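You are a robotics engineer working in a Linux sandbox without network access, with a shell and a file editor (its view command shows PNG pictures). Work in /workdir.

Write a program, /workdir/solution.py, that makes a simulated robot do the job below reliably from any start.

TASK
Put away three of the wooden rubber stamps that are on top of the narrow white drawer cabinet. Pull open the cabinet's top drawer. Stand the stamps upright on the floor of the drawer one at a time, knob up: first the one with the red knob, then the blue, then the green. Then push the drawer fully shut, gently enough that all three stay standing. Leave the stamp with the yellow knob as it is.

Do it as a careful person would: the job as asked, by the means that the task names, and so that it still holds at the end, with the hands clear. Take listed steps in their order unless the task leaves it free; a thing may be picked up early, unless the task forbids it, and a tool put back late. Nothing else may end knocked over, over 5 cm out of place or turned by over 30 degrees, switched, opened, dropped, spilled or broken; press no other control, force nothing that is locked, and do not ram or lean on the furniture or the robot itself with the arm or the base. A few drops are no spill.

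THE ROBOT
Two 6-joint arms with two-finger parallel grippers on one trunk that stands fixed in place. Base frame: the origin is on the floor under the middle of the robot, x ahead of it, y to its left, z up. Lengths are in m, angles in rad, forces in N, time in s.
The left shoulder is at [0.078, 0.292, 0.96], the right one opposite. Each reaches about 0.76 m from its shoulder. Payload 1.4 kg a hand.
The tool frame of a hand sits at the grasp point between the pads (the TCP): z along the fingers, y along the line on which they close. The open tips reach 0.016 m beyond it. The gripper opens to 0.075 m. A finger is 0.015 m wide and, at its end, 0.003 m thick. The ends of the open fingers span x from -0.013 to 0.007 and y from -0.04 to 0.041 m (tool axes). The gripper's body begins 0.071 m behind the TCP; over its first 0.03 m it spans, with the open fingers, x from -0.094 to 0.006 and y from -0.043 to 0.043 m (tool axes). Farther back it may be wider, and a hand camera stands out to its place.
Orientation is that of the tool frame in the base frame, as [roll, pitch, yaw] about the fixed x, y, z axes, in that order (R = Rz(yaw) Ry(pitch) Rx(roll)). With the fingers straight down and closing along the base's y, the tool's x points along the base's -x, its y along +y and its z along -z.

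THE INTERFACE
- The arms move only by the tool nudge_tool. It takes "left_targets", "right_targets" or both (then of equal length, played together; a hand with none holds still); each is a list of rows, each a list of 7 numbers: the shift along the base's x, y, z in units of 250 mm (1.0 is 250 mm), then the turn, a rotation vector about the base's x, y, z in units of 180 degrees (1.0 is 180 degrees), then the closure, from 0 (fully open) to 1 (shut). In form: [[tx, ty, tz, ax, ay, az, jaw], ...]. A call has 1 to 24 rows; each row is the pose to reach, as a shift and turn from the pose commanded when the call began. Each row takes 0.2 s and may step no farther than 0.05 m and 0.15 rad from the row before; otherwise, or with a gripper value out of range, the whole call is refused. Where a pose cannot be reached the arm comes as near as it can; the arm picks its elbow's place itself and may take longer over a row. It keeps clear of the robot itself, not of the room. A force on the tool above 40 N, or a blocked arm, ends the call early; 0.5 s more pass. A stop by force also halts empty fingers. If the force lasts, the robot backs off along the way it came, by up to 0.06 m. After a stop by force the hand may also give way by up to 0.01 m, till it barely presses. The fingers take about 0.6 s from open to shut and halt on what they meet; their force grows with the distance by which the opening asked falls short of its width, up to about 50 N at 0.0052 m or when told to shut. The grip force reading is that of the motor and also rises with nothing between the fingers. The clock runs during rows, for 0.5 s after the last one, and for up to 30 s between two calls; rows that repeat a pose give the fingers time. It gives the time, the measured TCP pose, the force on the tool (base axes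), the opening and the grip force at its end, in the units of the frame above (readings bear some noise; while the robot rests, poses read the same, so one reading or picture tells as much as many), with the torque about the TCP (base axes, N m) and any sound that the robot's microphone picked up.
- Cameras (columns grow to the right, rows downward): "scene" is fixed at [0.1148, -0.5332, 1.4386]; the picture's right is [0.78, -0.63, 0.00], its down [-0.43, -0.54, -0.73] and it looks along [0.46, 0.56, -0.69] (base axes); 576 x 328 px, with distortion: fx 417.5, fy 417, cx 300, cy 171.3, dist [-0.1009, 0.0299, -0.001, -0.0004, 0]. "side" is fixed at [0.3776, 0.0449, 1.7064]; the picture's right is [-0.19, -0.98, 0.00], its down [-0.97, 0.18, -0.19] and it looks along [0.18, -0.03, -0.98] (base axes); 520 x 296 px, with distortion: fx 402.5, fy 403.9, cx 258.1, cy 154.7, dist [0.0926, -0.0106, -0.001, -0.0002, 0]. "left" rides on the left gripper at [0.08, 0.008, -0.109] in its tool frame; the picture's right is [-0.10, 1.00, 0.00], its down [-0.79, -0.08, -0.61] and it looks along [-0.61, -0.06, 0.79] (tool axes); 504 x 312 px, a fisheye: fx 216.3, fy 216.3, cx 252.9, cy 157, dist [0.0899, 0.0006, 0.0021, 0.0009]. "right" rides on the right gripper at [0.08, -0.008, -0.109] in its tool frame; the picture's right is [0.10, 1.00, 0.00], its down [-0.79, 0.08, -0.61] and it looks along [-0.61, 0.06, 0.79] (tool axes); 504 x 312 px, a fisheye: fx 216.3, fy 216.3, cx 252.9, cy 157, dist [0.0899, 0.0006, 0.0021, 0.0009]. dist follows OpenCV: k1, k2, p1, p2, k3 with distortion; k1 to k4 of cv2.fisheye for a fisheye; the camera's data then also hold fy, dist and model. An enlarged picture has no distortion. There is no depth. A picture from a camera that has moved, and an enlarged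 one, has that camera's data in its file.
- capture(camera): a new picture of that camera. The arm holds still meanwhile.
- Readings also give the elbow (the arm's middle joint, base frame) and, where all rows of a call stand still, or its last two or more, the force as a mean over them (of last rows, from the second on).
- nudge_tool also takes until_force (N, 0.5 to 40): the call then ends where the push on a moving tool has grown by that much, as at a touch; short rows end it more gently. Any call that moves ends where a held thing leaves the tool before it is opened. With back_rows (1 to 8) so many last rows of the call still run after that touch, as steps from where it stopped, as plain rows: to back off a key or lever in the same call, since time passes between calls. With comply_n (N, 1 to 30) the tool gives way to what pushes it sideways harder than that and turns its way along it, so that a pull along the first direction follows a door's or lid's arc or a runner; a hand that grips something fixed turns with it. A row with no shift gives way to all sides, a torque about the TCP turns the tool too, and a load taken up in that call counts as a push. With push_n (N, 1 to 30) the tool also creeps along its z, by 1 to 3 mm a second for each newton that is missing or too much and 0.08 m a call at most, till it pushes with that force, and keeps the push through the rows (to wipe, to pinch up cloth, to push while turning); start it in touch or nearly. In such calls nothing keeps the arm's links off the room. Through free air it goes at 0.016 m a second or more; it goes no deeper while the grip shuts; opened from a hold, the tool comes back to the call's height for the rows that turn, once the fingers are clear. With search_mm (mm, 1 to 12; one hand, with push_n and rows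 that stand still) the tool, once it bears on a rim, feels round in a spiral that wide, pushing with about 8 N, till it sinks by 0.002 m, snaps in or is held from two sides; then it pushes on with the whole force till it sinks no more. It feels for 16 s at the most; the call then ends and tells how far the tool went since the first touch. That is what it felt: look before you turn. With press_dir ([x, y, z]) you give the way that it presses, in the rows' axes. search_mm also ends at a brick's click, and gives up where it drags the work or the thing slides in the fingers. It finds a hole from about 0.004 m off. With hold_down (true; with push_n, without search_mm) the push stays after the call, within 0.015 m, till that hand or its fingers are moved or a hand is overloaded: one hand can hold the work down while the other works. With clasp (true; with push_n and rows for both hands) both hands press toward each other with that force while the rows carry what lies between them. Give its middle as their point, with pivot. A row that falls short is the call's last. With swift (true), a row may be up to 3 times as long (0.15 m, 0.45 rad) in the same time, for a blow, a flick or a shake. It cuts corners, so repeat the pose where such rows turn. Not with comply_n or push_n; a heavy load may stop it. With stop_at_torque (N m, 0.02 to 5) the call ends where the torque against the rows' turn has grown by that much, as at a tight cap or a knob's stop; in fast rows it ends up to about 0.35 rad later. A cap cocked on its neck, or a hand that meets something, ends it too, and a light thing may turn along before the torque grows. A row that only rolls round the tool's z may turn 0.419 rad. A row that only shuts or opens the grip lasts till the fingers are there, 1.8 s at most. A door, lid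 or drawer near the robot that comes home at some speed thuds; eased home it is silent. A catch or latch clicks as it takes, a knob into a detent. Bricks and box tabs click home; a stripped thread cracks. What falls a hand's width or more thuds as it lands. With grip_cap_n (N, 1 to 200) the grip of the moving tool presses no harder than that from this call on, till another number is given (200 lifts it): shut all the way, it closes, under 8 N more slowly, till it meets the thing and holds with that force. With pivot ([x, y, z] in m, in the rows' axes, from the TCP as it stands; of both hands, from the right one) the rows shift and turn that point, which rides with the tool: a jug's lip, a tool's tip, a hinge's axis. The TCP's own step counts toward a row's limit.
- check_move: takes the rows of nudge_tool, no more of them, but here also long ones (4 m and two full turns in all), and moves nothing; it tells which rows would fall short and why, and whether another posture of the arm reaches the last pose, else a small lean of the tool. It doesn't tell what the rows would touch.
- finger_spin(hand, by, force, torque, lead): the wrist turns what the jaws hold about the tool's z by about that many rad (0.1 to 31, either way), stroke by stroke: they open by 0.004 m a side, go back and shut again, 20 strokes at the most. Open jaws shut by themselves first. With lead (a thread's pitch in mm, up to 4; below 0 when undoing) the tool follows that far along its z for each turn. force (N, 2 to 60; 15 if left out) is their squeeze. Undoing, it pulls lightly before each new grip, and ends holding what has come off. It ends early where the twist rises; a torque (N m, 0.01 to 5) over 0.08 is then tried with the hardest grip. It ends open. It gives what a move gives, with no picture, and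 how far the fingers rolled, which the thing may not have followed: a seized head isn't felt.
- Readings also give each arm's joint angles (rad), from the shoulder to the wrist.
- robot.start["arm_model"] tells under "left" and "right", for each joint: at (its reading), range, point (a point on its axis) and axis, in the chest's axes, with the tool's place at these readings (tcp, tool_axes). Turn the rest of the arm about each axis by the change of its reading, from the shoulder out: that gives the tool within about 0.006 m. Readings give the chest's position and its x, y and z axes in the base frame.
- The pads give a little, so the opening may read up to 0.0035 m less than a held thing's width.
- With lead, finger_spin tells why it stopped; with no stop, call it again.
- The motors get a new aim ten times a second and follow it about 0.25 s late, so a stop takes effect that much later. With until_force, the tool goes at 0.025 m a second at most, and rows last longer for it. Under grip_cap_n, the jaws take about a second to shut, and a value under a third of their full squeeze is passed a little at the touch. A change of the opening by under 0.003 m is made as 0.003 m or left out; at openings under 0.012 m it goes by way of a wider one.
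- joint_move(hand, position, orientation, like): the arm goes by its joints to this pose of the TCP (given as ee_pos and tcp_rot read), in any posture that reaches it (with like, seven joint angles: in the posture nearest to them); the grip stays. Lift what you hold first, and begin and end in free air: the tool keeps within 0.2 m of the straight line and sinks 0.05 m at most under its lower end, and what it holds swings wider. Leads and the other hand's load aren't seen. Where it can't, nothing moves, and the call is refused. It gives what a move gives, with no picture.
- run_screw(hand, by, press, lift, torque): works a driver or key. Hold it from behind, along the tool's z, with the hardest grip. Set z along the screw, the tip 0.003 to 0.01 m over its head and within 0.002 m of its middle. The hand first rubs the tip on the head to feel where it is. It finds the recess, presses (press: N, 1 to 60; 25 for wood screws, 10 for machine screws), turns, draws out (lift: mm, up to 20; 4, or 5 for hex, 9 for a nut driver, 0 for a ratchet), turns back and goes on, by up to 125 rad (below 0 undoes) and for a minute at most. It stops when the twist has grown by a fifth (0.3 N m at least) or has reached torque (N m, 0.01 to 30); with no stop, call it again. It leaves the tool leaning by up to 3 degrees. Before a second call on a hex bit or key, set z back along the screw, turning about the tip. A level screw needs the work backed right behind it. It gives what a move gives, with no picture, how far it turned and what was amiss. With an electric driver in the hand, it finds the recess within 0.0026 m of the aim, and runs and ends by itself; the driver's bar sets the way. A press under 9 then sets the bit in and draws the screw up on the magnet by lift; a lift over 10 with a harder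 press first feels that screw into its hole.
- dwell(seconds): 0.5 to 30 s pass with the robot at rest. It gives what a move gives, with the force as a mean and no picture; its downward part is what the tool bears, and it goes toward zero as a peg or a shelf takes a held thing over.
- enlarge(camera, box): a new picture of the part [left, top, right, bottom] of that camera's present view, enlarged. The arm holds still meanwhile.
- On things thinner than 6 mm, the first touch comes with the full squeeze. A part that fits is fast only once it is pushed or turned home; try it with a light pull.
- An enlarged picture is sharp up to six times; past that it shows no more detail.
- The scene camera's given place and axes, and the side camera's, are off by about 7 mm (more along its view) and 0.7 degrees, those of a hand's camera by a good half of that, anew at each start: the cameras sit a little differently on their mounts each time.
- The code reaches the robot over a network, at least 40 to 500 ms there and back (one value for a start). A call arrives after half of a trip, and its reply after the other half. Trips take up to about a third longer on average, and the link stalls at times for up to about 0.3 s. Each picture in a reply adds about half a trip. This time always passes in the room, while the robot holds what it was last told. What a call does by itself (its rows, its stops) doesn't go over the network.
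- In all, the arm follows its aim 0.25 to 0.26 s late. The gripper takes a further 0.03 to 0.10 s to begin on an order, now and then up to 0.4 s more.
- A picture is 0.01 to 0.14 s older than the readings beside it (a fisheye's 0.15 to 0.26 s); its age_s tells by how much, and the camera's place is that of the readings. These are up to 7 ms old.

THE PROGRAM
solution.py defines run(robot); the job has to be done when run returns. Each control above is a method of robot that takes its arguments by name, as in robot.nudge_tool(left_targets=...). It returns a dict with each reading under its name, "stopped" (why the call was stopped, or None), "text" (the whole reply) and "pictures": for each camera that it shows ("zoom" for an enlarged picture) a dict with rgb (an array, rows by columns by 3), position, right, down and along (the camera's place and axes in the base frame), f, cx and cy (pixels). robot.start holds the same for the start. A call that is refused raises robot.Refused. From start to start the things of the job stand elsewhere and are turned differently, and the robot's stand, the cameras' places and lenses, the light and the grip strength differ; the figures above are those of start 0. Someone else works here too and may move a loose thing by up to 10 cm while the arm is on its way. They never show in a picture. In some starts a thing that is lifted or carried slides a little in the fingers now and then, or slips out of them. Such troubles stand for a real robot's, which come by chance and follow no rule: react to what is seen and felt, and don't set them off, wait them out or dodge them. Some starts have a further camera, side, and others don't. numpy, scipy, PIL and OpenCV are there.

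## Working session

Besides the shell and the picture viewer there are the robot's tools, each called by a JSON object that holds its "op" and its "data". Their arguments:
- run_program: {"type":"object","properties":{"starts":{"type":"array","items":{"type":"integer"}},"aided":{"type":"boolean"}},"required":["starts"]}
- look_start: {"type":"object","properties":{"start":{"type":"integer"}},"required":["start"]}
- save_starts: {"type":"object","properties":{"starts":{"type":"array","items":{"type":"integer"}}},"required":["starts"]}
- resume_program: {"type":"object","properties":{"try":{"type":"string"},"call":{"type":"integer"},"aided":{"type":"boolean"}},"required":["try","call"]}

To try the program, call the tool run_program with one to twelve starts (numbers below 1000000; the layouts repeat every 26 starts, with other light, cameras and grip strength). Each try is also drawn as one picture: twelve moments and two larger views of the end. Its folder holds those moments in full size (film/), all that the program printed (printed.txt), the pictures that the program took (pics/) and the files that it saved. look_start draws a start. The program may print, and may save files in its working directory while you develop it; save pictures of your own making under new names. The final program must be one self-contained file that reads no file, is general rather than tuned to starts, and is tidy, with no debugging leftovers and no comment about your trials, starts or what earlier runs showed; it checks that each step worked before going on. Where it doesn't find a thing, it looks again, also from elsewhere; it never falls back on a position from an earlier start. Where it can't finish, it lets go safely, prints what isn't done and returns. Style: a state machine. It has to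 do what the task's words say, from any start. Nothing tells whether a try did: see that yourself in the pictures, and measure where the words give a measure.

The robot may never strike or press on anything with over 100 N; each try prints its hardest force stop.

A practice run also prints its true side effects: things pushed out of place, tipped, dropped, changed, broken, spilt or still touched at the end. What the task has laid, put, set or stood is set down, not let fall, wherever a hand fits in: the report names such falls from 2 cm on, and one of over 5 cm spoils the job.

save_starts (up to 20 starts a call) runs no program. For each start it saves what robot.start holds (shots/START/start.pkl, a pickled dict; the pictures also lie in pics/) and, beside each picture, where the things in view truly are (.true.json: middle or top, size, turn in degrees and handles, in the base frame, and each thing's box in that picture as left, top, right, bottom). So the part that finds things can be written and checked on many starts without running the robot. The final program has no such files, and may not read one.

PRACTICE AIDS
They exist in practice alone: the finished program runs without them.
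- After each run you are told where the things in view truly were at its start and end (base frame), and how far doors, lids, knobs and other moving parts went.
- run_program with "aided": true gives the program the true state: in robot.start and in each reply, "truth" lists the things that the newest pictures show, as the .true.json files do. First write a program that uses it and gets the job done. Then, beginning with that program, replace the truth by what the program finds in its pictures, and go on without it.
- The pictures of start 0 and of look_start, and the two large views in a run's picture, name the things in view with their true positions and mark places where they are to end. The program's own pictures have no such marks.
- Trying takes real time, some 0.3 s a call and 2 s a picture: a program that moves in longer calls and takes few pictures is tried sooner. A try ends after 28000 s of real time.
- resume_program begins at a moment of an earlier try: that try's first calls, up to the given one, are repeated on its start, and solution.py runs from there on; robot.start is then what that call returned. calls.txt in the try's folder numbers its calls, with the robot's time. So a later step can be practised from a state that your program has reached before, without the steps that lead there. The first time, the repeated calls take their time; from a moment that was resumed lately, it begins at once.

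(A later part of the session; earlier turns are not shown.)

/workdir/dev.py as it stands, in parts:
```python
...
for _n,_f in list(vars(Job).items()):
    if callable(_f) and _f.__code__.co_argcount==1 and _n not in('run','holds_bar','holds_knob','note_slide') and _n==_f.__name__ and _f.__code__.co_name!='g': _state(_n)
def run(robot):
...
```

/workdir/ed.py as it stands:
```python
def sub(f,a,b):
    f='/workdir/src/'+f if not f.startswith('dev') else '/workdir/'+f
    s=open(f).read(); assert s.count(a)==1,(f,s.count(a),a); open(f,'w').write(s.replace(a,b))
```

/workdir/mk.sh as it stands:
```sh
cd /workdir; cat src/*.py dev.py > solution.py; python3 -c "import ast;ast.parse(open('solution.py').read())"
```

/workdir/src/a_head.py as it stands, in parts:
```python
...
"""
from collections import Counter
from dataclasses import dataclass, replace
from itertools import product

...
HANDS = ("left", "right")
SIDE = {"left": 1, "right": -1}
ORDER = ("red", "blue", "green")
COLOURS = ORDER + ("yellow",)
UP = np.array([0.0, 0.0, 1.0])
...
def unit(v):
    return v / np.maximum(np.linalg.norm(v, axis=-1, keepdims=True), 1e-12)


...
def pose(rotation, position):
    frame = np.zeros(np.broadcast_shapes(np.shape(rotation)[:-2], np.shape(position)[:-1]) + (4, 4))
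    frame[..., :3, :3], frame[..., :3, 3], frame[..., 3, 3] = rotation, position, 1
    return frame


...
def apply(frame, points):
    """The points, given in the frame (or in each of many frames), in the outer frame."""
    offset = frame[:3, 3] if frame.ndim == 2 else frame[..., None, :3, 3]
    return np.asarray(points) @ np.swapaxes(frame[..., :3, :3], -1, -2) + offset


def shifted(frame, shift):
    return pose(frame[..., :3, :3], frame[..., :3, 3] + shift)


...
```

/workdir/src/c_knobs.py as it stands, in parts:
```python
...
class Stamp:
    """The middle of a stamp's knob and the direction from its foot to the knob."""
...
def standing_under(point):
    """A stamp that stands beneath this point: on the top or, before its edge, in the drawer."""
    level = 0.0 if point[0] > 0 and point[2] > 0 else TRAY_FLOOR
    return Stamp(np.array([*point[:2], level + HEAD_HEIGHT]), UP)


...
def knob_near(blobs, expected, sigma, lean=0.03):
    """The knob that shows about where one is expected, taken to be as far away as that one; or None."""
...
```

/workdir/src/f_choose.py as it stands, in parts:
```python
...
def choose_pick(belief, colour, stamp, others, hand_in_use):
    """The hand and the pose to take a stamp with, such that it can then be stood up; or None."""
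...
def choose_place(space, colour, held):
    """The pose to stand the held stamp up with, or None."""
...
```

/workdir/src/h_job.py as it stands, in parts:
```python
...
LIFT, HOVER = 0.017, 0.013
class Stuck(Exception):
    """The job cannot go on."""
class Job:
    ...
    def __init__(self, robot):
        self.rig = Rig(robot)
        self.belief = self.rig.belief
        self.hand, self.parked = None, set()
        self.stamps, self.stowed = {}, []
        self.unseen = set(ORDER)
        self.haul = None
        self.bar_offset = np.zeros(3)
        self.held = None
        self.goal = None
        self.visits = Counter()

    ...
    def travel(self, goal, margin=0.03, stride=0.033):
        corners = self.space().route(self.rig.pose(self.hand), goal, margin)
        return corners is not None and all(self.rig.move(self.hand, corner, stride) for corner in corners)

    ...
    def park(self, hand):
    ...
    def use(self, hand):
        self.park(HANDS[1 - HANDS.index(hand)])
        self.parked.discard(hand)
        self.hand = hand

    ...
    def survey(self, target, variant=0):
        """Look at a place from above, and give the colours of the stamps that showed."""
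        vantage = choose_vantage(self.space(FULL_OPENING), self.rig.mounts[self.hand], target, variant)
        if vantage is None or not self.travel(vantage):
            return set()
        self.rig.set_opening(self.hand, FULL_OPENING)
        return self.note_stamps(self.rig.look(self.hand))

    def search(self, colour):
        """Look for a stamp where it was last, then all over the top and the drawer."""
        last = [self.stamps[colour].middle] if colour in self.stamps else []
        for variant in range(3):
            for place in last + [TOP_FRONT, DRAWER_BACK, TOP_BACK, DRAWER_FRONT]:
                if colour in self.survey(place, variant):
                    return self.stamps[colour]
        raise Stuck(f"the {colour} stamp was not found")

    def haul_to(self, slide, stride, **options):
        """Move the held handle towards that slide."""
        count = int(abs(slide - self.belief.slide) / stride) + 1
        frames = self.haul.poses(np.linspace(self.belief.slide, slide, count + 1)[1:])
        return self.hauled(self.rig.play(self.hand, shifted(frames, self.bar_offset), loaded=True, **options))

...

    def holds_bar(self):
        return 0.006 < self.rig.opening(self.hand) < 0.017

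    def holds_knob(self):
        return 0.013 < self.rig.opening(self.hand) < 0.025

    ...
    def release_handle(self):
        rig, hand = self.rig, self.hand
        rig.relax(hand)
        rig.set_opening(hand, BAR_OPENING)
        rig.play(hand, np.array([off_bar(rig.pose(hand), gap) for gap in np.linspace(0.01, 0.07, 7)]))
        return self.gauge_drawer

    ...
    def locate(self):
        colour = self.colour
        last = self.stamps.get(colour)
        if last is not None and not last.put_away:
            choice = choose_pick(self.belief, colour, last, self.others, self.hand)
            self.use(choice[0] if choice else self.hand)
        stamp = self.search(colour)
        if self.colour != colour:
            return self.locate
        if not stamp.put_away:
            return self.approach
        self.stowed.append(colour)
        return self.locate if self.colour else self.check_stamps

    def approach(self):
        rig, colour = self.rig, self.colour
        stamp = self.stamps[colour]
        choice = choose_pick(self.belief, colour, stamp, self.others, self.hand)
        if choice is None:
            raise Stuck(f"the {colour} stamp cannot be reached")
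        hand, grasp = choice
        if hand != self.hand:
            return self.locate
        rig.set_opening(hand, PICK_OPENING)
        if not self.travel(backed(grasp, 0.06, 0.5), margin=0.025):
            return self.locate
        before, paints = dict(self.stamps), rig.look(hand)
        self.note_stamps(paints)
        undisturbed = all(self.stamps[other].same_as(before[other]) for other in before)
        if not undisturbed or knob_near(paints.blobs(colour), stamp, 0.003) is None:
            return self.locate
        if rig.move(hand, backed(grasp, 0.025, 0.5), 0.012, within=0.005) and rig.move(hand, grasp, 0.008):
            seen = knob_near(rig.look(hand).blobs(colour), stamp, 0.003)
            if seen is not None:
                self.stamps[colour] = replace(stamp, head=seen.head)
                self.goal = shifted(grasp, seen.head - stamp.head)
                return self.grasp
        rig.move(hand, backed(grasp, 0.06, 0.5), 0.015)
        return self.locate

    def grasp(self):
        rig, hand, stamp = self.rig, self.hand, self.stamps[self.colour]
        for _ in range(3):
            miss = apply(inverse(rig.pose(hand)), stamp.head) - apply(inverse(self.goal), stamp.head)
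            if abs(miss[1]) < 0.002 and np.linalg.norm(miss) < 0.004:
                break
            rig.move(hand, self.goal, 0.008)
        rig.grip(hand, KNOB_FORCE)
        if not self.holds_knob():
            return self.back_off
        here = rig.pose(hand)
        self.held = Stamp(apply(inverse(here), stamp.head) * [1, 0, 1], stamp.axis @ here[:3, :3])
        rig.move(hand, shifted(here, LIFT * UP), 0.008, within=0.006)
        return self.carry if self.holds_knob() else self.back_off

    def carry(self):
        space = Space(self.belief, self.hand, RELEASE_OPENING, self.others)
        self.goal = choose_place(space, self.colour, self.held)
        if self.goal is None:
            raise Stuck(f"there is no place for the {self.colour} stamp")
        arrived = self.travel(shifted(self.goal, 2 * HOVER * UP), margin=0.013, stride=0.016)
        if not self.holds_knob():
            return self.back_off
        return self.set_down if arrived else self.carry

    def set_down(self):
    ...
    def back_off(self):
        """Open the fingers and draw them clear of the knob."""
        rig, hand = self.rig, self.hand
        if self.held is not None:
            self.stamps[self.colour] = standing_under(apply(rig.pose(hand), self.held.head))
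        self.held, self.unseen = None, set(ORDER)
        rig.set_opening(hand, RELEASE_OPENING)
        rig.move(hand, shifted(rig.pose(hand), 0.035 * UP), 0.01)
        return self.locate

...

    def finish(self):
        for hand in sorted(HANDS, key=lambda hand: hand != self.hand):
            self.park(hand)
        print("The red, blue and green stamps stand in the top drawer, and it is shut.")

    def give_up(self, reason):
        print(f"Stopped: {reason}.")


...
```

```bash
cd /workdir; cat src/c_knobs.py; cat ed.py sm.py show.py x_pivot.py; ls runs | tail -20
```

```text
# ---------------------------------------------------------------- knobs

@dataclass
class Stamp:
    """The middle of a stamp's knob and the direction from its foot to the knob."""
    head: np.ndarray
    axis: np.ndarray
    match: float = 1.0
    sigma: float = 0.002

    @property
    def foot(self):
        return self.head - HEAD_HEIGHT * self.axis

    @property
    def middle(self):
        return self.head - 0.015 * self.axis

    @property
    def upright(self):
        return self.axis[2] > 0.95

    @property
    def put_away(self):
        return self.upright and self.head[2] < -0.02

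    def same_as(self, other):
        return (other is not None and np.linalg.norm(self.head - other.head) < 0.013
                and self.axis @ other.axis > 0.9)


def standing_under(point):
    """A stamp that stands beneath this point: on the top or, before its edge, in the drawer."""
    level = 0.0 if point[0] > 0 and point[2] > 0 else TRAY_FLOOR
    return Stamp(np.array([*point[:2], level + HEAD_HEIGHT]), UP)


COMPASS = about(2, np.arange(36) * np.pi / 18)[:, :, 0]


def rings(profile, head, axis):
    across = unit(np.cross(axis, UP if abs(axis[2]) < 0.7 else [1.0, 0, 0]))
    circle = COMPASS[::2, :2] @ [across, np.cross(axis, across)]
    return np.vstack([head + (height - HEAD_HEIGHT) * axis + radius * circle
                      for height, radius in profile])


class Paints:
    """Which pixels of a picture show each knob's paint, and which show wood."""

    def __init__(self, picture, camera):
        self.picture, self.camera = picture, camera
        smooth = cv2.GaussianBlur(picture.rgb, (0, 0), 0.8)
        hue = cv2.cvtColor(smooth / 255, cv2.COLOR_RGB2HSV)[..., 0]
        self.value = smooth.max(axis=2)
        chroma = np.ptp(smooth, axis=2) / (self.value + 40)
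        self.strengths = {colour: chroma / least * (np.abs((hue - middle + 180) % 360 - 180) < width)
                          for colour, (middle, width, least) in PAINT.items()}
        self.masks = {colour: self.mask(colour, 1.0) for colour in COLOURS}
        self.wood = (np.abs(hue - 30) < 18) & (chroma > 0.15)
        self.covered = (picture.hidden > 0) | np.any([self.masks[colour] for colour in ORDER], axis=0)

    def pixels(self, points):
        return self.picture.project(apply(inverse(self.camera), points))

    def mask(self, colour, level):
        mask = (self.strengths[colour] > level).astype(np.uint8)
        return cv2.morphologyEx(mask, cv2.MORPH_OPEN, np.ones((3, 3)))

    def blobs(self, colour):
        """The patches of that paint, also as they grow into paler parts where a knob is glossy or dark."""
        others = np.max([self.masks[other] for other in ORDER if other != colour], axis=0)
        unknown = np.maximum(self.picture.hidden, cv2.dilate(others, np.ones((5, 5))))
        unknown[[0, 1, -2, -1], :] = unknown[:, [0, 1, -2, -1]] = 1
        found, explained = [], np.zeros_like(unknown)
        for level in (1.0, 0.7, 0.45) if colour in ORDER else (1.0,):
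            mask = self.mask(colour, level)
            for outline in cv2.findContours(mask, cv2.RETR_EXTERNAL, cv2.CHAIN_APPROX_NONE)[0]:
                if 60 < cv2.contourArea(outline) < 12000:
                    patch = cv2.fillPoly(np.zeros_like(mask), [outline], 1) > 0
                    if self.masks[colour][patch].mean() > 0.2 and explained[patch].mean() < 0.85:
                        found.append(Blob(self, mask, outline[:, 0], unknown))
                        explained[patch] = 1
        return [blob for blob in found if len(blob.rim) >= 12]

    def in_plain_view(self, stamp):
        outline = rings(HEAD_RINGS, stamp.head, stamp.axis)
        return self.picture.shows(apply(inverse(self.camera), outline)).mean() > 0.85

    def block_seen(self, head, axis):
        """From 0 to 1, how well wood shows where this knob's block has to be."""
        core = rings([(height, 0.009) for height in (0.005, 0.011, 0.017)], head, axis)
        core = core[self.picture.shows(apply(inverse(self.camera), core))]
        columns, rows = np.rint(self.pixels(core)).astype(int).T
        free = ~self.covered[rows, columns]
        return min(1.0, (np.sum(self.wood[rows, columns] & free) + 2) / (0.35 * np.sum(free) + 2))


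class Blob:
    """A patch of one paint in a picture, to be explained as a knob."""

    def __init__(self, paints, mask, outline, unknown):
        self.paints, self.eye = paints, paints.camera[:3, 3]
        left, top, width, height = cv2.boundingRect(outline)
        pad, self.stride = max(width, height), max(1, max(width, height) // 24)
        columns, rows = combinations(
            np.arange(max(left - pad, 0), min(left + width + pad, mask.shape[1]), self.stride),
            np.arange(max(top - pad, 0), min(top + height + pad, mask.shape[0]), self.stride))
        known = (unknown[rows, columns] == 0) | (mask[rows, columns] > 0)
        columns, rows = columns[known], rows[known]
        self.around, self.painted = np.c_[columns, rows], mask[rows, columns] > 0
        shade = paints.value[rows, columns] / np.median(paints.value[rows, columns][self.painted])
        self.shaded = ~self.painted & ~paints.wood[rows, columns] & (np.abs(shade - 0.75) < 0.25)
        rim = outline[::max(1, len(outline) // 80)]
        self.rim = rim[unknown[rim[:, 1], rim[:, 0]] == 0]
        self.towards = paints.camera[:3, :3] @ paints.picture.rays(outline.mean(axis=0))

    def outside(self, pixels, head, axis):
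        """How far each pixel lies outside the knob's outline."""
        heights = pixels @ COMPASS[:, :2].T
        limits = [np.max(self.paints.pixels(rings(profile, head, axis)) @ COMPASS[:, :2].T, axis=0)
                  for profile in (STEM_RINGS, HEAD_RINGS)]
        return np.minimum(*[np.max(heights - limit, axis=1) for limit in limits])

    def at_height(self, height):
        """Where the line of sight meets a level plane, or None."""
        reach = (height - self.eye[2]) / self.towards[2]
        return self.eye + reach * self.towards if 0.04 < reach < 0.8 else None

    def fit(self, head, axis, place_sigma, lean):
        """The knob that best explains the outline, from a guess and how far that may be off."""
        def knob(x):
            return head + x[:3] / 1000, turn(x[3:6] / 30) @ axis

        def misses(x):
            rim = (self.outside(self.rim, *knob(x)) - x[6]) / softness
            softened = np.sign(rim) * np.sqrt(np.log1p(rim ** 2) * 16 / len(rim))
            return np.r_[softened, x[:3] / 1000 / place_sigma, x[3:6] / 30 / lean, (x[6] + 0.7) / 0.5]

        x = np.zeros(7)
        for softness in (3.0, 1.0):
            result = least_squares(misses, x, ftol=1e-3, max_nfev=15)
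            x = result.x
        head, axis = knob(x)
        inside = self.outside(self.around, head, axis) < x[6] + 0.5
        agreed = np.sum(inside & self.painted) + 0.6 * np.sum(inside & self.shaded)
        overlap = agreed / max(np.sum(inside | self.painted), 1)
        distance = np.linalg.norm(head - self.eye)
        seen = np.sum(inside) * (self.stride * distance / self.paints.picture.f) ** 2 / 4.4e-4
        match = overlap * min(1.0, 0.3 + seen) * (0.75 + 0.25 * self.paints.block_seen(head, axis))
        doubt = np.linalg.inv(result.jac.T @ result.jac)[:2, :2]
        return Stamp(head, axis, match, np.hypot(np.sqrt(np.trace(doubt)), 5 * distance) / 1000)


def supported(point, level, slide, margin):
    """Whether the point is over the cabinet's top (level 0) or over the drawer's floor."""
    if level == 0:
        return -margin < point[0] < DEPTH + margin and abs(point[1]) < HALF_WIDTH + margin
    return (FRONT_THICK - slide - margin < point[0] < 0.1 and slide > 0.05
            and abs(point[1]) < TRAY_HALF_WIDTH + margin)


def resting_stamp(blobs, slide, may_lie=True):
    """The stamp, standing or lying on the top or in the drawer, that best explains one of the blobs."""
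    place_sigma = np.array([0.05, 0.05, 0.0012])
    fits = []
    for lying in (False, True) if may_lie else (False,):
        height = HEAD_RADIUS if lying else HEAD_HEIGHT
        axes = COMPASS[::6] if lying else [UP]
        lean = np.array([0.2, 0.2, 2.0]) if lying else 0.03
        for blob, level in product(blobs, (0.0, TRAY_FLOOR)):
            for axis in axes:
                middle = blob.at_height(level + height - 0.005 * axis[2])
                if middle is None or not supported(middle, level, slide, 0.04):
                    continue
                stamp = blob.fit(middle + 0.005 * axis, axis, place_sigma, lean)
                resting = abs(stamp.head[2] - level - height) < 0.004
                if resting and supported(stamp.foot, level, slide, 0.006):
                    fits += [stamp] if stamp.upright or blob.paints.in_plain_view(stamp) else []
        if any(stamp.match > 0.82 for stamp in fits):
            break
    best = max(fits, key=lambda stamp: stamp.match + 0.05 * stamp.upright, default=None)
    return best if best is not None and best.match > 0.68 else None


def knob_near(blobs, expected, sigma, lean=0.03):
    """The knob that shows about where one is expected, taken to be as far away as that one; or None."""
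    fits = [blob.fit(expected.head, expected.axis, sigma, lean) for blob in blobs
            if blob.towards @ unit(expected.head - blob.eye) > 0.985]
    best = max(fits, key=lambda stamp: stamp.match, default=None)
    if best is None or best.match < 0.7 or np.linalg.norm(best.head - expected.head) > 3 * sigma:
        return None
    eye = blobs[0].eye
    return replace(best, head=eye + unit(best.head - eye) * np.linalg.norm(expected.head - eye))
def sub(f,a,b):
    f='/workdir/src/'+f if not f.startswith('dev') else '/workdir/'+f
    s=open(f).read(); assert s.count(a)==1,(f,s.count(a),a); open(f,'w').write(s.replace(a,b))
import sys,glob,re,collections
import numpy as np
for r in sorted(glob.glob('runs/'+sys.argv[1]+'*')):
    L=open(r+'/log.txt').read().split('\n'); st=None; cnt=collections.Counter(); F={}; C={}; notes=[]; first={}; ws=[]
    for l in L:
        if l.startswith('=='): st=l.split()[1]; col=l.split()[2]; cnt[st]+=1
        m=re.search(r'F\[([^\]]*)\]',l)
        if m: F[st]=max(F.get(st,0),np.linalg.norm([float(x) for x in m[1].split()]))
        m=re.search(r' c(-?\d+) ',l)
        if m and st not in('push_drawer','pull_drawer','release_handle'): C[st]=min(C.get(st,99),int(m[1]))
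        if 'STOP' in l or 'out of reach' in l or 'thud' in l or 'Trace' in l or 'ok=False' in l or 'near None' in l: notes.append(st+':'+re.sub(r'd\[.*?\] ','',l.strip())[:170])
        for c,p in re.findall(r'(\w):\[([^\]]*)\] ax',l):
            p=np.array([float(x) for x in p.split()])
            if c in first and (p[2]>0)==(first[c][2]>0) and np.linalg.norm(p-first[c])>12: notes.append(f'{st}: moved {c} {first[c]} -> {p}')
            first[c]=p
    base=dict(find_cabinet=1,find_stamps=1,take_handle=2,pull_drawer=1,release_handle=2,gauge_drawer=2,locate=6,approach=3,grasp=3,carry=3,set_down=3,back_off=3,check_stamps=1,push_drawer=1,finish=1)
    print(r[5:],{k:v for k,v in cnt.items() if base.get(k)!=v},'F',{k:round(v) for k,v in F.items() if v>20},'C',{k:v for k,v in C.items() if v<8})
    for n in notes[:8]: print('     ',n)
import sys,pickle
from lib import *
def pics(run): return {p['n']:p for k,p in pickle.load(open(f'/workdir/runs/{run}/log.pkl','rb')) if k=='pic'}
def picture(p):
    P=Picture(dict(rgb=p['rgb'],f=p['f'],cx=p['centre'][0],cy=p['centre'][1])); P.hide_gripper(p['mount'],p['read'][p['hand']+'_gripper_width']); return P
def tile(ims,cols=3,w=520):
    ims=[cv2.resize(i,(w,w*i.shape[0]//i.shape[1]),interpolation=cv2.INTER_AREA) for i in ims]
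    while len(ims)%cols: ims.append(ims[0]*0)
    return np.vstack([np.hstack(ims[i:i+cols]) for i in range(0,len(ims),cols)])
if __name__=='__main__':
    ims=[]
    for a in sys.argv[1:]:
        run,ns=a.split(':'); ps=pics(run)
        for n in ns.split(','):
            p=ps[int(n)]; P=picture(p); im=p['rgb'][:,:,::-1].copy()
            im=cv2.resize(im,None,fx=2,fy=2)
            c=cv2.findContours(cv2.resize(P.hidden,None,fx=2,fy=2),cv2.RETR_LIST,cv2.CHAIN_APPROX_NONE)[0]; cv2.drawContours(im,c,-1,(255,0,255),1)
            if p.get('trace') is not None:
                for q,t in zip(*p['trace']): cv2.circle(im,tuple(((q+.5)*2-.5).round().astype(int).tolist()),2,(0,255,0) if t>.5 else (0,0,255),-1)
            cv2.putText(im,f'{run}:{n}',(5,30),0,1,(0,255,255),2); ims.append(im)
    cv2.imwrite('v/s.png',tile(ims,min(3,len(ims))))


def _carry(job):
    rig,hand=job.rig,job.hand
    here=rig.pose(hand); rig.move(hand,shifted(here,[0,0,0.03]),0.02)
    here=rig.pose(hand); rig.picture(hand)
    goal=pose(here[:3,:3]@about(1,np.radians(-50)),here[:3,3]); 
    print('tilt',np.degrees(np.arccos(-here[2,2])),np.degrees(np.arccos(-goal[2,2])))
    rig.move(hand,goal,0.03); rig.picture(hand)
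    for f in (5,3,2,1.5,1):
        rig.nudge(hand,np.zeros((6,6)),grip_cap_n=f); rig.picture(hand); print(f,rig.opening(hand),rig.readings[hand+'_finger_force'])
    for k in range(2):
        rig.nudge(hand,np.array([[0,0,0.01*s,0,0,0] for s in (1,0,1,0,1,0,0)]),grip_cap_n=1); rig.picture(hand); print(rig.opening(hand))
    return None
Job.carry=_carry
014_start15
014_start19
015_start19
015_start20
015_start21
015_start22
015_start23
015_start24
015_start25
015_start27
016_start1007
016_start104
016_start20019
016_start28
016_start300121
016_start33
016_start5013
016_start654321
016_start77777
016_start999001
```

```bash
cd /workdir; cat > e1.py <<'EOF'
from ed import sub
sub('a_head.py','from collections import Counter\n','from collections import Counter\nfrom contextlib import suppress\n')
sub('a_head.py','SIDE = {"left": 1, "right": -1}\n','SIDE = {"left": 1, "right": -1}\nOTHER = {"left": "right", "right": "left"}\n')
sub('h_job.py','self.park(HANDS[1 - HANDS.index(hand)])','self.park(OTHER[hand])')
sub('h_job.py','''        self.stamps, self.stowed = {}, []
        self.unseen = set(ORDER)
        self.haul = None
        self.bar_offset = np.zeros(3)
        self.held = None
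        self.goal = None
''','''        self.stamps, self.stowed = {}, []
        self.unseen, self.slipped = set(ORDER), set()
        self.haul, self.bar_offset = None, np.zeros(3)
        self.held, self.taken_at, self.goal = None, None, None
''')
sub('h_job.py','''    def holds_bar(self):''','''    def settled(self, colour):
        """Whether the stamp stands in the drawer; one that slipped into it is to be set down anew."""
        return self.stamps[colour].put_away and colour not in self.slipped

    def holds_bar(self):''')
sub('h_job.py','''        colour = self.colour
        last = self.stamps.get(colour)
        if last is not None and not last.put_away:
            choice = choose_pick(self.belief, colour, last, self.others, self.hand)
            self.use(choice[0] if choice else self.hand)
        stamp = self.search(colour)
        if self.colour != colour:
            return self.locate
        if not stamp.put_away:
            return self.approach
''','''        """See the stamp afresh from the hand that is to take it, or from the other if neither seems able."""
        colour = self.colour
        if colour in self.stamps and not self.stamps[colour].put_away:
            choice = choose_pick(self.belief, colour, self.stamps[colour], self.others, self.hand)
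            self.use(choice[0] if choice else OTHER[self.hand])
        self.search(colour)
        if self.colour != colour:
            return self.locate
        if not self.settled(colour):
            return self.approach
''')
sub('h_job.py','''                if colour in self.survey(place, variant):
                    return self.stamps[colour]
''','''                if colour in self.survey(place, variant):
                    return
''')
sub('h_job.py','''        if choice is None:
            raise Stuck(f"the {colour} stamp cannot be reached")
        hand, grasp = choice
        if hand != self.hand:
            return self.locate
''','''        if choice is None or self.visits["approach", colour] > 6:
            self.slipped.discard(colour)
        if choice is None or self.settled(colour):
            return self.locate
        hand, grasp = choice
        if hand != self.hand:
            self.use(hand)
            return self.locate
''')
sub('h_job.py','''                self.stamps[colour] = replace(stamp, head=seen.head)
                self.goal =''','''                self.stamps[colour] = seen
                self.goal =''')
sub('h_job.py','''        here = rig.pose(hand)
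        self.held = Stamp(''','''        here = self.taken_at = rig.pose(hand)
        self.held = Stamp(''')
sub('h_job.py','''        self.goal = choose_place(space, self.colour, self.held)
        if self.goal is None:
            raise Stuck(f"there is no place for the {self.colour} stamp")
        arrived = self.travel(shifted(self.goal, 2 * HOVER * UP), margin=0.013, stride=0.016)
        if not''','''        arrived = self.bring_to(choose_place(space, self.colour, self.held))
        if not''')
sub('h_job.py','''    def haul_to(self''','''    def bring_to(self, place):
        """Carry the held stamp to just over that pose or, with none, back to where it was taken."""
        self.goal = self.taken_at if place is None else place
        return self.travel(shifted(self.goal, 2 * HOVER * UP), margin=0.013, stride=0.016)

    def haul_to(self''')
sub('h_job.py','''        if self.held is not None:
            self.stamps[self.colour] = standing_under(apply(rig.pose(hand), self.held.head))
''','''        if self.held is not None:
            self.stamps[self.colour] = standing_under(apply(rig.pose(hand), self.held.head))
            self.slipped = set() if self.holds_knob() else {self.colour}
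''')
sub('h_job.py','''    def finish(self):
        for hand in sorted(HANDS, key=lambda hand: hand != self.hand):
            self.park(hand)
        print("The red, blue and green stamps stand in the top drawer, and it is shut.")

    def give_up(self, reason):
        print(f"Stopped: {reason}.")
''','''    def clear_hands(self):
        for hand in sorted(HANDS, key=lambda hand: hand != self.hand):
            self.park(hand)

    def finish(self):
        self.clear_hands()
        print("The red, blue and green stamps stand in the top drawer, and it is shut.")

    def give_up(self, reason):
        """Put down or let go of what the hand holds, clear the hands and tell what is left to do."""
        with suppress(Stuck, self.rig.robot.Refused):
            if self.held is not None:
                self.bring_to(None)
                self.set_down()
                self.back_off()
            elif self.hand is not None and self.holds_bar():
                self.release_handle()
            self.clear_hands()
        undone = [f"putting the {colour} stamp away" for colour in ORDER if colour not in self.stowed]
        if undone or self.belief.slide != 0:
            undone.append("shutting the drawer on all three")
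        print(f"Stopped, as {reason}. Not done: {', '.join(undone) or 'parking the hands'}.")
''')
sub('c_knobs.py','''def knob_near(blobs, expected, sigma, lean=0.03):
    """The knob that shows about where one is expected, taken to be as far away as that one; or None."""
''','''def knob_near(blobs, expected, sigma):
    """The knob that shows about where one is expected, taken to be as far away as that one; or None."""
    lean = 0.03 if expected.upright else 0.15
''')
sub('c_knobs.py','''    return replace(best, head=eye + unit(best.head - eye) * np.linalg.norm(expected.head - eye))''',
'''    head = eye + unit(best.head - eye) * np.linalg.norm(expected.head - eye)
    return replace(expected, head=head, axis=UP if expected.upright else best.axis)''')
sub('dev.py',"'holds_knob','note_slide'","'holds_knob','clear_hands'")
EOF
python e1.py && sh mk.sh && python -c "import solution" && grep -n "stamp" src/h_job.py | sed -n 1,80p | grep -n "search"
```

```text
(no output)
```

{"op": "run_program", "data": {"starts": [104,130,156,41]}}

```text
start 104: the program ran to its end; ended at 210 s after 132 calls; force stops 0; side effects: none; picture: runs/017_start104/film.png
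truly, at the start (base frame, m): top drawer middle [0.765, -0.02, 0.537], slid to 0.0 (shut 0.0, open 0.315); thanks stamp middle [0.733, 0.088, 0.648], turned -155.0 degrees; for you stamp middle [0.681, -0.015, 0.648], turned 4.0 degrees; hello stamp middle [0.701, -0.087, 0.648], turned -146.0 degrees; wooden gift tag middle [0.46, 0.355, 0.741], turned -85.0 degrees; green-backed scouring sponge middle [0.58, 0.225, 0.756]; wooden gift tag middle [0.465, 0.45, 0.741], turned -96.0 degrees; paint brush middle [0.63, 0.296, 0.745], turned 3.0 degrees; wooden plaque middle [0.59, 0.385, 0.743], turned -86.0 degrees; paint pot lid middle [0.72, 0.235, 0.776], turned -90.0 degrees; paint pot middle [0.72, 0.235, 0.76], turned -90.0 degrees
truly, at the end (base frame, m): top drawer middle [0.765, -0.02, 0.537], slid to 0.0 (shut 0.0, open 0.315); thanks stamp middle [0.847, 0.038, 0.543], turned -132.0 degrees; for you stamp middle [0.822, -0.021, 0.543], turned 4.0 degrees; hello stamp middle [0.869, -0.071, 0.543], turned -116.0 degrees; wooden gift tag middle [0.46, 0.355, 0.741], turned -85.0 degrees; wooden gift tag middle [0.465, 0.45, 0.741], turned -96.0 degrees; green-backed scouring sponge middle [0.58, 0.225, 0.756]; wooden plaque middle [0.59, 0.385, 0.743], turned -86.0 degrees; paper folding stick middle [0.485, 0.575, 0.743], turned -4.0 degrees; paint brush middle [0.63, 0.296, 0.745], turned 3.0 degrees; eraser middle [0.6, 0.51, 0.745], turned -22.0 degrees; glue stick cap middle [0.605, 0.585, 0.816], turned -90.0 degrees; glue stick middle [0.605, 0.585, 0.778], turned -90.0 degrees; paint pot lid middle [0.72, 0.235, 0.776], turned -90.0 degrees
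truly, parts that move: top drawer slides from 0 (shut) to 315 (open) mm: 0 at the start, 0 to 253.6 on the way, 0 at the end; second drawer slides from 0 (shut) to 315 (open) mm: 0 at the start, 0 to 0 on the way, 0 at the end; third drawer slides from 0 (shut) to 315 (open) mm: 0 at the start, 0 to 0 on the way, 0 at the end; fourth drawer slides from 0 (shut) to 315 (open) mm: 0 at the start, 0 to 0 on the way, 0 at the end; gold ink pad lid turns from 0 (shut) to 120 (open) degrees: -0 at the start, -0 to -0 on the way, -0 at the end; fifth drawer slides from 0 (shut) to 315 (open) mm: 0 at the start, 0 to 0 on the way, 0 at the end
The red, blue and green stamps stand in the top drawer, and it is shut.

start 130: the program ran to its end; ended at 224 s after 136 calls; force stops 0; side effects: none; picture: runs/017_start130/film.png
truly, at the start (base frame, m): top drawer middle [0.765, -0.02, 0.537], slid to 0.0 (shut 0.0, open 0.315); thanks stamp middle [0.733, 0.088, 0.648], turned -155.0 degrees; for you stamp middle [0.681, -0.015, 0.648], turned 4.0 degrees; hello stamp middle [0.701, -0.087, 0.648], turned -146.0 degrees; wooden gift tag middle [0.46, 0.355, 0.741], turned -85.0 degrees; green-backed scouring sponge middle [0.58, 0.225, 0.756]; wooden gift tag middle [0.465, 0.45, 0.741], turned -96.0 degrees; paint brush middle [0.63, 0.296, 0.745], turned 3.0 degrees; wooden plaque middle [0.59, 0.385, 0.743], turned -86.0 degrees
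truly, at the end (base frame, m): top drawer middle [0.764, -0.02, 0.537], slid to 0.0008 (shut 0.0, open 0.315); thanks stamp middle [0.843, 0.039, 0.543], turned -131.0 degrees; for you stamp middle [0.84, -0.022, 0.543], turned 12.0 degrees; hello stamp middle [0.805, -0.072, 0.543], turned -124.0 degrees; wooden gift tag middle [0.46, 0.355, 0.741], turned -85.0 degrees; wooden gift tag middle [0.465, 0.45, 0.741], turned -96.0 degrees; green-backed scouring sponge middle [0.58, 0.225, 0.756]; wooden plaque middle [0.59, 0.385, 0.743], turned -86.0 degrees; paper folding stick middle [0.485, 0.575, 0.743], turned -4.0 degrees; paint brush middle [0.63, 0.296, 0.745], turned 3.0 degrees; eraser middle [0.6, 0.51, 0.745], turned -22.0 degrees; glue stick cap middle [0.605, 0.585, 0.816], turned -90.0 degrees; glue stick middle [0.605, 0.585, 0.778], turned -90.0 degrees; paint pot lid middle [0.72, 0.235, 0.776], turned -90.0 degrees; paint pot middle [0.72, 0.235, 0.76], turned -90.0 degrees
truly, parts that move: top drawer slides from 0 (shut) to 315 (open) mm: 0 at the start, 0 to 251.6 on the way, 0.8 at the end; second drawer slides from 0 (shut) to 315 (open) mm: 0 at the start, 0 to 0 on the way, 0 at the end; third drawer slides from 0 (shut) to 315 (open) mm: 0 at the start, 0 to 0 on the way, 0 at the end; fourth drawer slides from 0 (shut) to 315 (open) mm: 0 at the start, 0 to 0 on the way, 0 at the end; gold ink pad lid turns from 0 (shut) to 120 (open) degrees: -0 at the start, -0 to -0 on the way, -0 at the end; fifth drawer slides from 0 (shut) to 315 (open) mm: 0 at the start, 0 to 0 on the way, 0 at the end
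The red, blue and green stamps stand in the top drawer, and it is shut.

start 156: the program ran to its end; ended at 238 s after 140 calls; force stops 0; side effects: none; picture: runs/017_start156/film.png
truly, at the start (base frame, m): top drawer middle [0.765, -0.02, 0.537], slid to 0.0 (shut 0.0, open 0.315); thanks stamp middle [0.733, 0.088, 0.648], turned -155.0 degrees; for you stamp middle [0.681, -0.015, 0.648], turned 4.0 degrees; hello stamp middle [0.701, -0.087, 0.648], turned -146.0 degrees; green-backed scouring sponge middle [0.58, 0.225, 0.756]; wooden gift tag middle [0.46, 0.355, 0.741], turned -85.0 degrees; wooden gift tag middle [0.465, 0.45, 0.741], turned -96.0 degrees; paint brush middle [0.63, 0.296, 0.745], turned 3.0 degrees; wooden plaque middle [0.59, 0.385, 0.743], turned -86.0 degrees; paint pot lid middle [0.72, 0.235, 0.776], turned -90.0 degrees; paint pot middle [0.72, 0.235, 0.76], turned -90.0 degrees
truly, at the end (base frame, m): top drawer middle [0.764, -0.02, 0.537], slid to 0.0006 (shut 0.0, open 0.315); thanks stamp middle [0.844, 0.037, 0.543], turned -133.0 degrees; for you stamp middle [0.84, -0.024, 0.543], turned 12.0 degrees; hello stamp middle [0.803, -0.072, 0.543], turned -117.0 degrees; wooden gift tag middle [0.46, 0.355, 0.741], turned -85.0 degrees; wooden gift tag middle [0.465, 0.45, 0.741], turned -96.0 degrees; green-backed scouring sponge middle [0.58, 0.225, 0.756]; wooden plaque middle [0.59, 0.385, 0.743], turned -86.0 degrees; paper folding stick middle [0.485, 0.575, 0.743], turned -4.0 degrees; paint brush middle [0.63, 0.296, 0.745], turned 3.0 degrees; eraser middle [0.6, 0.51, 0.745], turned -22.0 degrees; glue stick cap middle [0.605, 0.585, 0.816], turned -90.0 degrees; glue stick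 middle [0.605, 0.585, 0.778], turned -90.0 degrees; paint pot lid middle [0.72, 0.235, 0.776], turned -90.0 degrees
truly, parts that move: top drawer slides from 0 (shut) to 315 (open) mm: 0 at the start, 0 to 254.5 on the way, 0.6 at the end; second drawer slides from 0 (shut) to 315 (open) mm: 0 at the start, 0 to 0 on the way, 0 at the end; third drawer slides from 0 (shut) to 315 (open) mm: 0 at the start, 0 to 0 on the way, 0 at the end; fourth drawer slides from 0 (shut) to 315 (open) mm: 0 at the start, 0 to 0 on the way, 0 at the end; gold ink pad lid turns from 0 (shut) to 120 (open) degrees: -0 at the start, -0 to -0 on the way, -0 at the end; fifth drawer slides from 0 (shut) to 315 (open) mm: 0 at the start, 0 to 0 on the way, 0 at the end
The red, blue and green stamps stand in the top drawer, and it is shut.

start 41: the program ran to its end; ended at 220 s after 123 calls; force stops 0; side effects: none; picture: runs/017_start41/film.png
truly, at the start (base frame, m): top drawer middle [0.665, 0.03, 0.537], slid to 0.0 (shut 0.0, open 0.315); thanks stamp middle [0.585, 0.113, 0.648], turned 80.0 degrees; for you stamp middle [0.599, 0.05, 0.648], turned 42.0 degrees; hello stamp middle [0.641, -0.089, 0.648], turned -170.0 degrees; green-backed scouring sponge middle [0.48, 0.275, 0.756]; wooden gift tag middle [0.36, 0.405, 0.741], turned -85.0 degrees; paint brush middle [0.53, 0.346, 0.745], turned 3.0 degrees; paint pot lid middle [0.62, 0.285, 0.776], turned -90.0 degrees; paint pot middle [0.62, 0.285, 0.76], turned -90.0 degrees; wooden plaque middle [0.49, 0.435, 0.743], turned -86.0 degrees; wooden gift tag middle [0.365, 0.5, 0.741], turned -96.0 degrees; rinsing jar middle [0.72, 0.285, 0.782], turned -90.0 degrees; congrats stamp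 middle [0.708, 0.03, 0.648], turned -90.0 degrees
truly, at the end (base frame, m): top drawer middle [0.665, 0.03, 0.537], slid to 0.0 (shut 0.0, open 0.315); thanks stamp middle [0.715, 0.092, 0.543], turned 88.0 degrees; for you stamp middle [0.682, 0.03, 0.543], turned -2.0 degrees; hello stamp middle [0.72, -0.03, 0.543], turned 138.0 degrees; wooden gift tag middle [0.36, 0.405, 0.741], turned -85.0 degrees; green-backed scouring sponge middle [0.48, 0.275, 0.756]; wooden gift tag middle [0.365, 0.5, 0.741], turned -96.0 degrees; wooden plaque middle [0.49, 0.435, 0.743], turned -86.0 degrees; paint brush middle [0.53, 0.346, 0.745], turned 3.0 degrees; paint pot lid middle [0.62, 0.285, 0.776], turned -90.0 degrees; eraser middle [0.5, 0.56, 0.745], turned -22.0 degrees; paint pot middle [0.62, 0.285, 0.76], turned -90.0 degrees; paper folding stick middle [0.385, 0.625, 0.743], turned -4.0 degrees; glue stick cap middle [0.505, 0.635, 0.816], turned -90.0 degrees; glue stick middle [0.505, 0.635, 0.778], turned -90.0 degrees; gold ink pad lid middle [0.69, 0.417, 0.755], turned to -0.0 degrees (shut 0.0, open 120.0)
truly, parts that move: top drawer slides from 0 (shut) to 315 (open) mm: 0 at the start, 0 to 216.1 on the way, 0 at the end; gold ink pad lid turns from 0 (shut) to 120 (open) degrees: -0 at the start, -0 to -0 on the way, -0 at the end; second drawer slides from 0 (shut) to 315 (open) mm: 0 at the start, 0 to 0 on the way, 0 at the end; third drawer slides from 0 (shut) to 315 (open) mm: 0 at the start, 0 to 0 on the way, 0 at the end; fourth drawer slides from 0 (shut) to 315 (open) mm: 0 at the start, 0 to 0 on the way, 0 at the end
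The red, blue and green stamps stand in the top drawer, and it is shut.
```

```bash
cd /workdir; python sm.py 017; for s in 130 156 104; do echo $s; awk '/== push_drawer/{f=1} f' runs/017_start$s/log.txt | grep -v miss | cut -c1-200 | head -24; done
```

```text
017_start104 {'locate': 7, 'approach': 4} F {'pull_drawer': 30} C {'approach': 7, 'set_down': 2, 'back_off': 2}
      approach: moved b [33.9  3.8 45.4] -> [44.  -4.5 45.9]
      locate: moved b [44.  -4.5 45.9] -> [33.9  3.5 45.7]
017_start130 {'locate': 7, 'approach': 4} F {} C {'approach': 7, 'set_down': 1, 'back_off': 0}
      approach:88 LOOK r ok=False sup0.15 n201 ch[0.4 -0.5 0.5 0.0] [-0.1  0.  -0. ] slide0.253
      approach:near None exp [55.1 -66.1 45.2]
017_start156 {'locate': 7, 'approach': 4} F {} C {'set_down': 2, 'back_off': 1}
      approach:near None exp [34.3 4.5 45.4]
017_start41 {} F {} C {}
130
== push_drawer None right 
   124 t205.1 r n22 d[211.8 5.4 -4.8] at[-77.2 1.1 -70.2] F[-7 -2  7] w0.0119 c0  
   125 t206.5 r n4 d[8.0 0.2 0.0] at[-69.4 1.3 -70.4] F[-6 -1  4] w0.0113 c0 {'grip_cap_n': 50} 
   126 t208.0 r n4 d[8.0 0.2 0.0] at[-60.6 1.1 -70.8] F[-11  -4   9] w0.0113 c0 {'grip_cap_n': 50} 
   127 t209.4 r n4 d[8.0 0.2 0.0] at[-51.9 1.5 -70.7] F[-6 -1  5] w0.0113 c0 {'grip_cap_n': 50} 
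   128 t210.9 r n4 d[8.0 0.2 0.0] at[-41.9 1.7 -70.8] F[0 1 0] w0.0113 c0 {'grip_cap_n': 50} 
   129 t211.9 r n2 d[4.0 0.1 0.0] at[-37.0 1.7 -71.2] F[0 1 0] w0.0113 c0 {'grip_cap_n': 50} 
   130 t213.0 r n2 d[4.0 0.1 0.0] at[-35.1 2.2 -71.8] F[-5  0  3] w0.0113 c0 {'grip_cap_n': 50}  heard: click
== release_handle None right 
   131 t214.0 r n2 d[0.4 3.8 3.2] at[-34.7 2.7 -71.8] F[-4 -3  2] w0.0113 c0  
   132 t215.3 r n2 d[0.0 0.0 0.0] at[-34.8 2.7 -71.8] F[-2 -1  0] w0.0363 c0  
   133 t217.4 r n7 d[-16.8 2.1 67.0] at[-53.9 1.0 -10.3] F[ 4  2 -6] w0.0363 c11  
== gauge_drawer None right 
   134 LOOK r ok=True sup0.69 n352 ch[1.9 -0.1 -1.2 -6.9] [ 0.1 -0.2 -0. ] slide-0.002
== finish None right 
   135 t221.6 r n15 d[-90.8 -68.9 281.6] at[-142.1 -59.0 261.3] F[ 5  3 -2] w0.0363 c232  
   136 t224.1 r n9 d[-185.2 -244.7 67.3] at[-323.1 -306.5 329.4] F[5 1 2] w0.0363   
156
== push_drawer None right 
   127 t216.6 r n22 d[214.5 5.4 -4.4] at[-75.6 2.6 -71.0] F[-8 -2  6] w0.0119 c0  
   128 t218.1 r n4 d[8.0 0.2 0.0] at[-67.6 2.9 -71.2] F[-5 -2  6] w0.0113 c0 {'grip_cap_n': 50} 
   129 t219.6 r n4 d[8.0 0.2 0.0] at[-60.5 3.0 -71.3] F[-7 -1  5] w0.0113 c0 {'grip_cap_n': 50} 
   130 t221.1 r n4 d[8.0 0.2 0.0] at[-51.8 3.2 -71.8] F[-7 -2  5] w0.0113 c0 {'grip_cap_n': 50} 
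   131 t222.6 r n4 d[8.0 0.2 0.0] at[-42.9 3.4 -71.9] F[-6 -2  5] w0.0113 c0 {'grip_cap_n': 50} 
   132 t223.8 r n2 d[4.0 0.1 0.0] at[-37.9 3.7 -72.1] F[-2  0  3] w0.0113 c0 {'grip_cap_n': 50} 
   133 t224.9 r n2 d[4.0 0.1 0.0] at[-33.6 3.9 -72.0] F[3 4 0] w0.0113 c0 {'grip_cap_n': 50} 
   134 t226.0 r n2 d[4.0 0.1 0.0] at[-30.4 4.1 -72.9] F[-4  0  2] w0.0113 c0 {'grip_cap_n': 50}  heard: click
== release_handle None right 
   135 t227.1 r n2 d[-0.6 5.2 1.7] at[-30.6 5.2 -72.9] F[ 0 -1  0] w0.0113 c0  
   136 t228.4 r n2 d[0.0 0.0 0.0] at[-30.9 5.2 -72.9] F[-1  0  1] w0.0363 c0  
   137 t230.5 r n7 d[-16.8 3.1 67.1] at[-49.8 4.4 -11.2] F[ 9  5 -8] w0.0363 c11  
== gauge_drawer None right 
   138 LOOK r ok=True sup0.66 n352 ch[-0.6 -0.1 -1.0 -6.8] [ 0. -0. -0.] slide-0.002
== finish None right 
   139 t235.0 r n15 d[-91.8 -72.4 283.0] at[-140.6 -59.7 257.9] F[ 2  2 -1] w0.0363 c231  
   140 t237.5 r n9 d[-184.8 -243.4 70.3] at[-323.0 -304.4 331.8] F[5 0 2] w0.0363   
104
== push_drawer None right 
   120 t191.9 r n23 d[213.7 1.1 -11.5] at[-78.4 0.0 -70.7] F[-11  -4  10] w0.0117 c0  
   121 t193.3 r n4 d[8.0 0.2 0.0] at[-70.8 0.4 -70.6] F[-8 -2  6] w0.0113 c0 {'grip_cap_n': 50} 
   122 t194.8 r n4 d[8.0 0.2 0.0] at[-62.1 0.2 -71.3] F[-11  -6  11] w0.0113 c0 {'grip_cap_n': 50} 
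   123 t196.2 r n4 d[8.0 0.2 0.0] at[-51.1 0.5 -70.5] F[0 1 0] w0.0113 c0 {'grip_cap_n': 50} 
   124 t197.2 r n2 d[4.0 0.1 0.0] at[-45.4 0.8 -70.7] F[5 3 0] w0.0113 c0 {'grip_cap_n': 50} 
   125 t198.2 r n2 d[4.0 0.1 0.0] at[-40.4 0.8 -71.0] F[6 4 1] w0.0113 c0 {'grip_cap_n': 50} 
   126 t199.2 r n2 d[4.0 0.1 0.0] at[-37.9 1.2 -71.4] F[0 2 0] w0.0113 c0 {'grip_cap_n': 50}  heard: click
== release_handle None right 
   127 t200.2 r n2 d[1.8 2.9 3.1] at[-37.8 2.0 -70.8] F[ 8  4 -2] w0.0113 c0  
   128 t201.3 r n2 d[0.0 0.0 0.0] at[-39.1 1.8 -71.4] F[ 3  2 -3] w0.0364 c0  
   129 t203.3 r n7 d[-17.0 3.0 67.5] at[-57.8 3.4 -9.4] F[ 4  1 -4] w0.0364 c13  
== gauge_drawer None right 
   130 LOOK r ok=True sup0.73 n361 ch[3.6 0.1 -0.4 -7.4] [ 0.  -0.1 -0. ] slide-0.002
== finish None right 
   131 t207.4 r n15 d[-88.7 -72.1 281.2] at[-143.1 -59.5 261.3] F[ 2  1 -2] w0.0364 c231  
   132 t209.8 r n9 d[-184.7 -244.8 67.4] at[-326.1 -303.8 332.1] F[-4  0 -2] w0.0364   
```

```bash
cd /workdir; for s in 104 130 156; do echo $s; grep -n -B12 -A6 -E "near None|44\. +-4\.5" runs/017_start$s/log.txt | grep -v miss | cut -c1-230; done
```

```text
104
130
151-   82 t139.1 r n5 d[48.1 9.0 -64.2] at[13.1 -78.3 79.8] F[-8 -3  5] w0.0454 c67  
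153-   83 LOOK r ok=True sup0.78 n227 ch[-0.3 2.4 0.7 0.1] [0.3 0.1 0.2] slide0.253
154-   seen g:[56.3 -65.6 45.4] ax[-0.  0.  1.] m0.97 s3.3
155-   near [55.2 -66.0 45.6] ax[0. 0. 1.] m0.97 s2.4 exp [55.1 -66.1 45.2]
156-   84 t140.9 r n3 d[19.5 4.8 -27.5] at[33.1 -69.8 50.9] F[-14  -4   7] w0.0454 c38  
157-   85 t141.8 r n1 d[6.0 0.0 14.6] at[33.6 -72.5 51.6] F[11  4 -6] w0.0454 c39  
158-   86 t142.6 r n1 d[1.9 3.5 8.6] at[33.6 -71.8 56.5] F[ 6  3 -4] w0.0454 c44  
160-   87 t144.1 r n4 d[9.5 -1.9 -32.9] at[50.4 -69.5 36.6] F[-6 -1  3] w0.0454 c24  
162-   88 LOOK r ok=False sup0.15 n201 ch[0.4 -0.5 0.5 0.0] [-0.1  0.  -0. ] slide0.253
163:   near None exp [55.1 -66.1 45.2]
164-   89 t146.2 r n5 d[-29.8 -4.7 60.4] at[7.4 -81.9 77.8] F[ 1  2 -4] w0.0454 c65  
166-== locate green right 
167-   90 t148.7 r n5 d[-51.0 -6.0 48.0] at[-27.5 -83.1 134.8] F[ 4  2 -1] w0.0454 c120  
169-   91 t149.9 r n2 d[0.0 0.0 0.0] at[-27.4 -83.1 134.8] F[ 3  0 -1] w0.075 c120  
156
101-   58 t101.6 l n2 d[0.0 0.0 0.0] at[-55.7 20.6 140.0] F[1 0 2] w0.0462 c119  
102-   59 t103.3 l n5 d[45.4 5.6 -60.2] at[-10.3 22.2 78.9] F[-1 -1  3] w0.0462 c66  
104-   60 LOOK l ok=True sup0.70 n279 ch[-2.2 -0.7 0.5 0.0] [ 0.2  0.  -0.2] slide0.255
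105-   seen b:[38.9 2.0 44.9] ax[ 0. -0.  1.] m0.95 s3.5 g:[59.3 -72.1 45.0] ax[-0. -0.  1.] m0.97 s5.3
106-   near [34.1 4.2 45.5] ax[0. 0. 1.] m0.95 s2.3 exp [34.3 4.5 45.4]
107-   61 t105.4 l n3 d[27.2 -8.8 -24.0] at[14.6 15.2 56.5] F[0 0 1] w0.0462 c44  
108-   62 t106.3 l n1 d[2.1 -3.8 6.2] at[17.6 11.0 61.3] F[0 1 0] w0.0462 c49  
110-   63 t107.9 l n4 d[14.2 -3.5 -23.4] at[31.6 7.4 38.8] F[-12   6   7] w0.0462 c26  
112-   64 LOOK l ok=True sup0.66 n232 ch[1.2 0.2 -0.8 0.0] [ 0.1  0.  -0.1] slide0.255
113:   near None exp [34.3 4.5 45.4]
114-   65 t110.2 l n5 d[-34.6 11.1 61.7] at[-5.3 23.2 81.3] F[ 7 -3 -4] w0.0462 c69  
116-== locate blue left 
117-   66 t112.8 l n5 d[-78.0 1.7 86.7] at[-85.5 26.8 168.4] F[ 1  0 -3] w0.0462 c127  
119-   67 t114.1 l n2 d[0.0 0.0 0.0] at[-86.2 26.8 168.9] F[ 1  0 -2] w0.075 c119  
```

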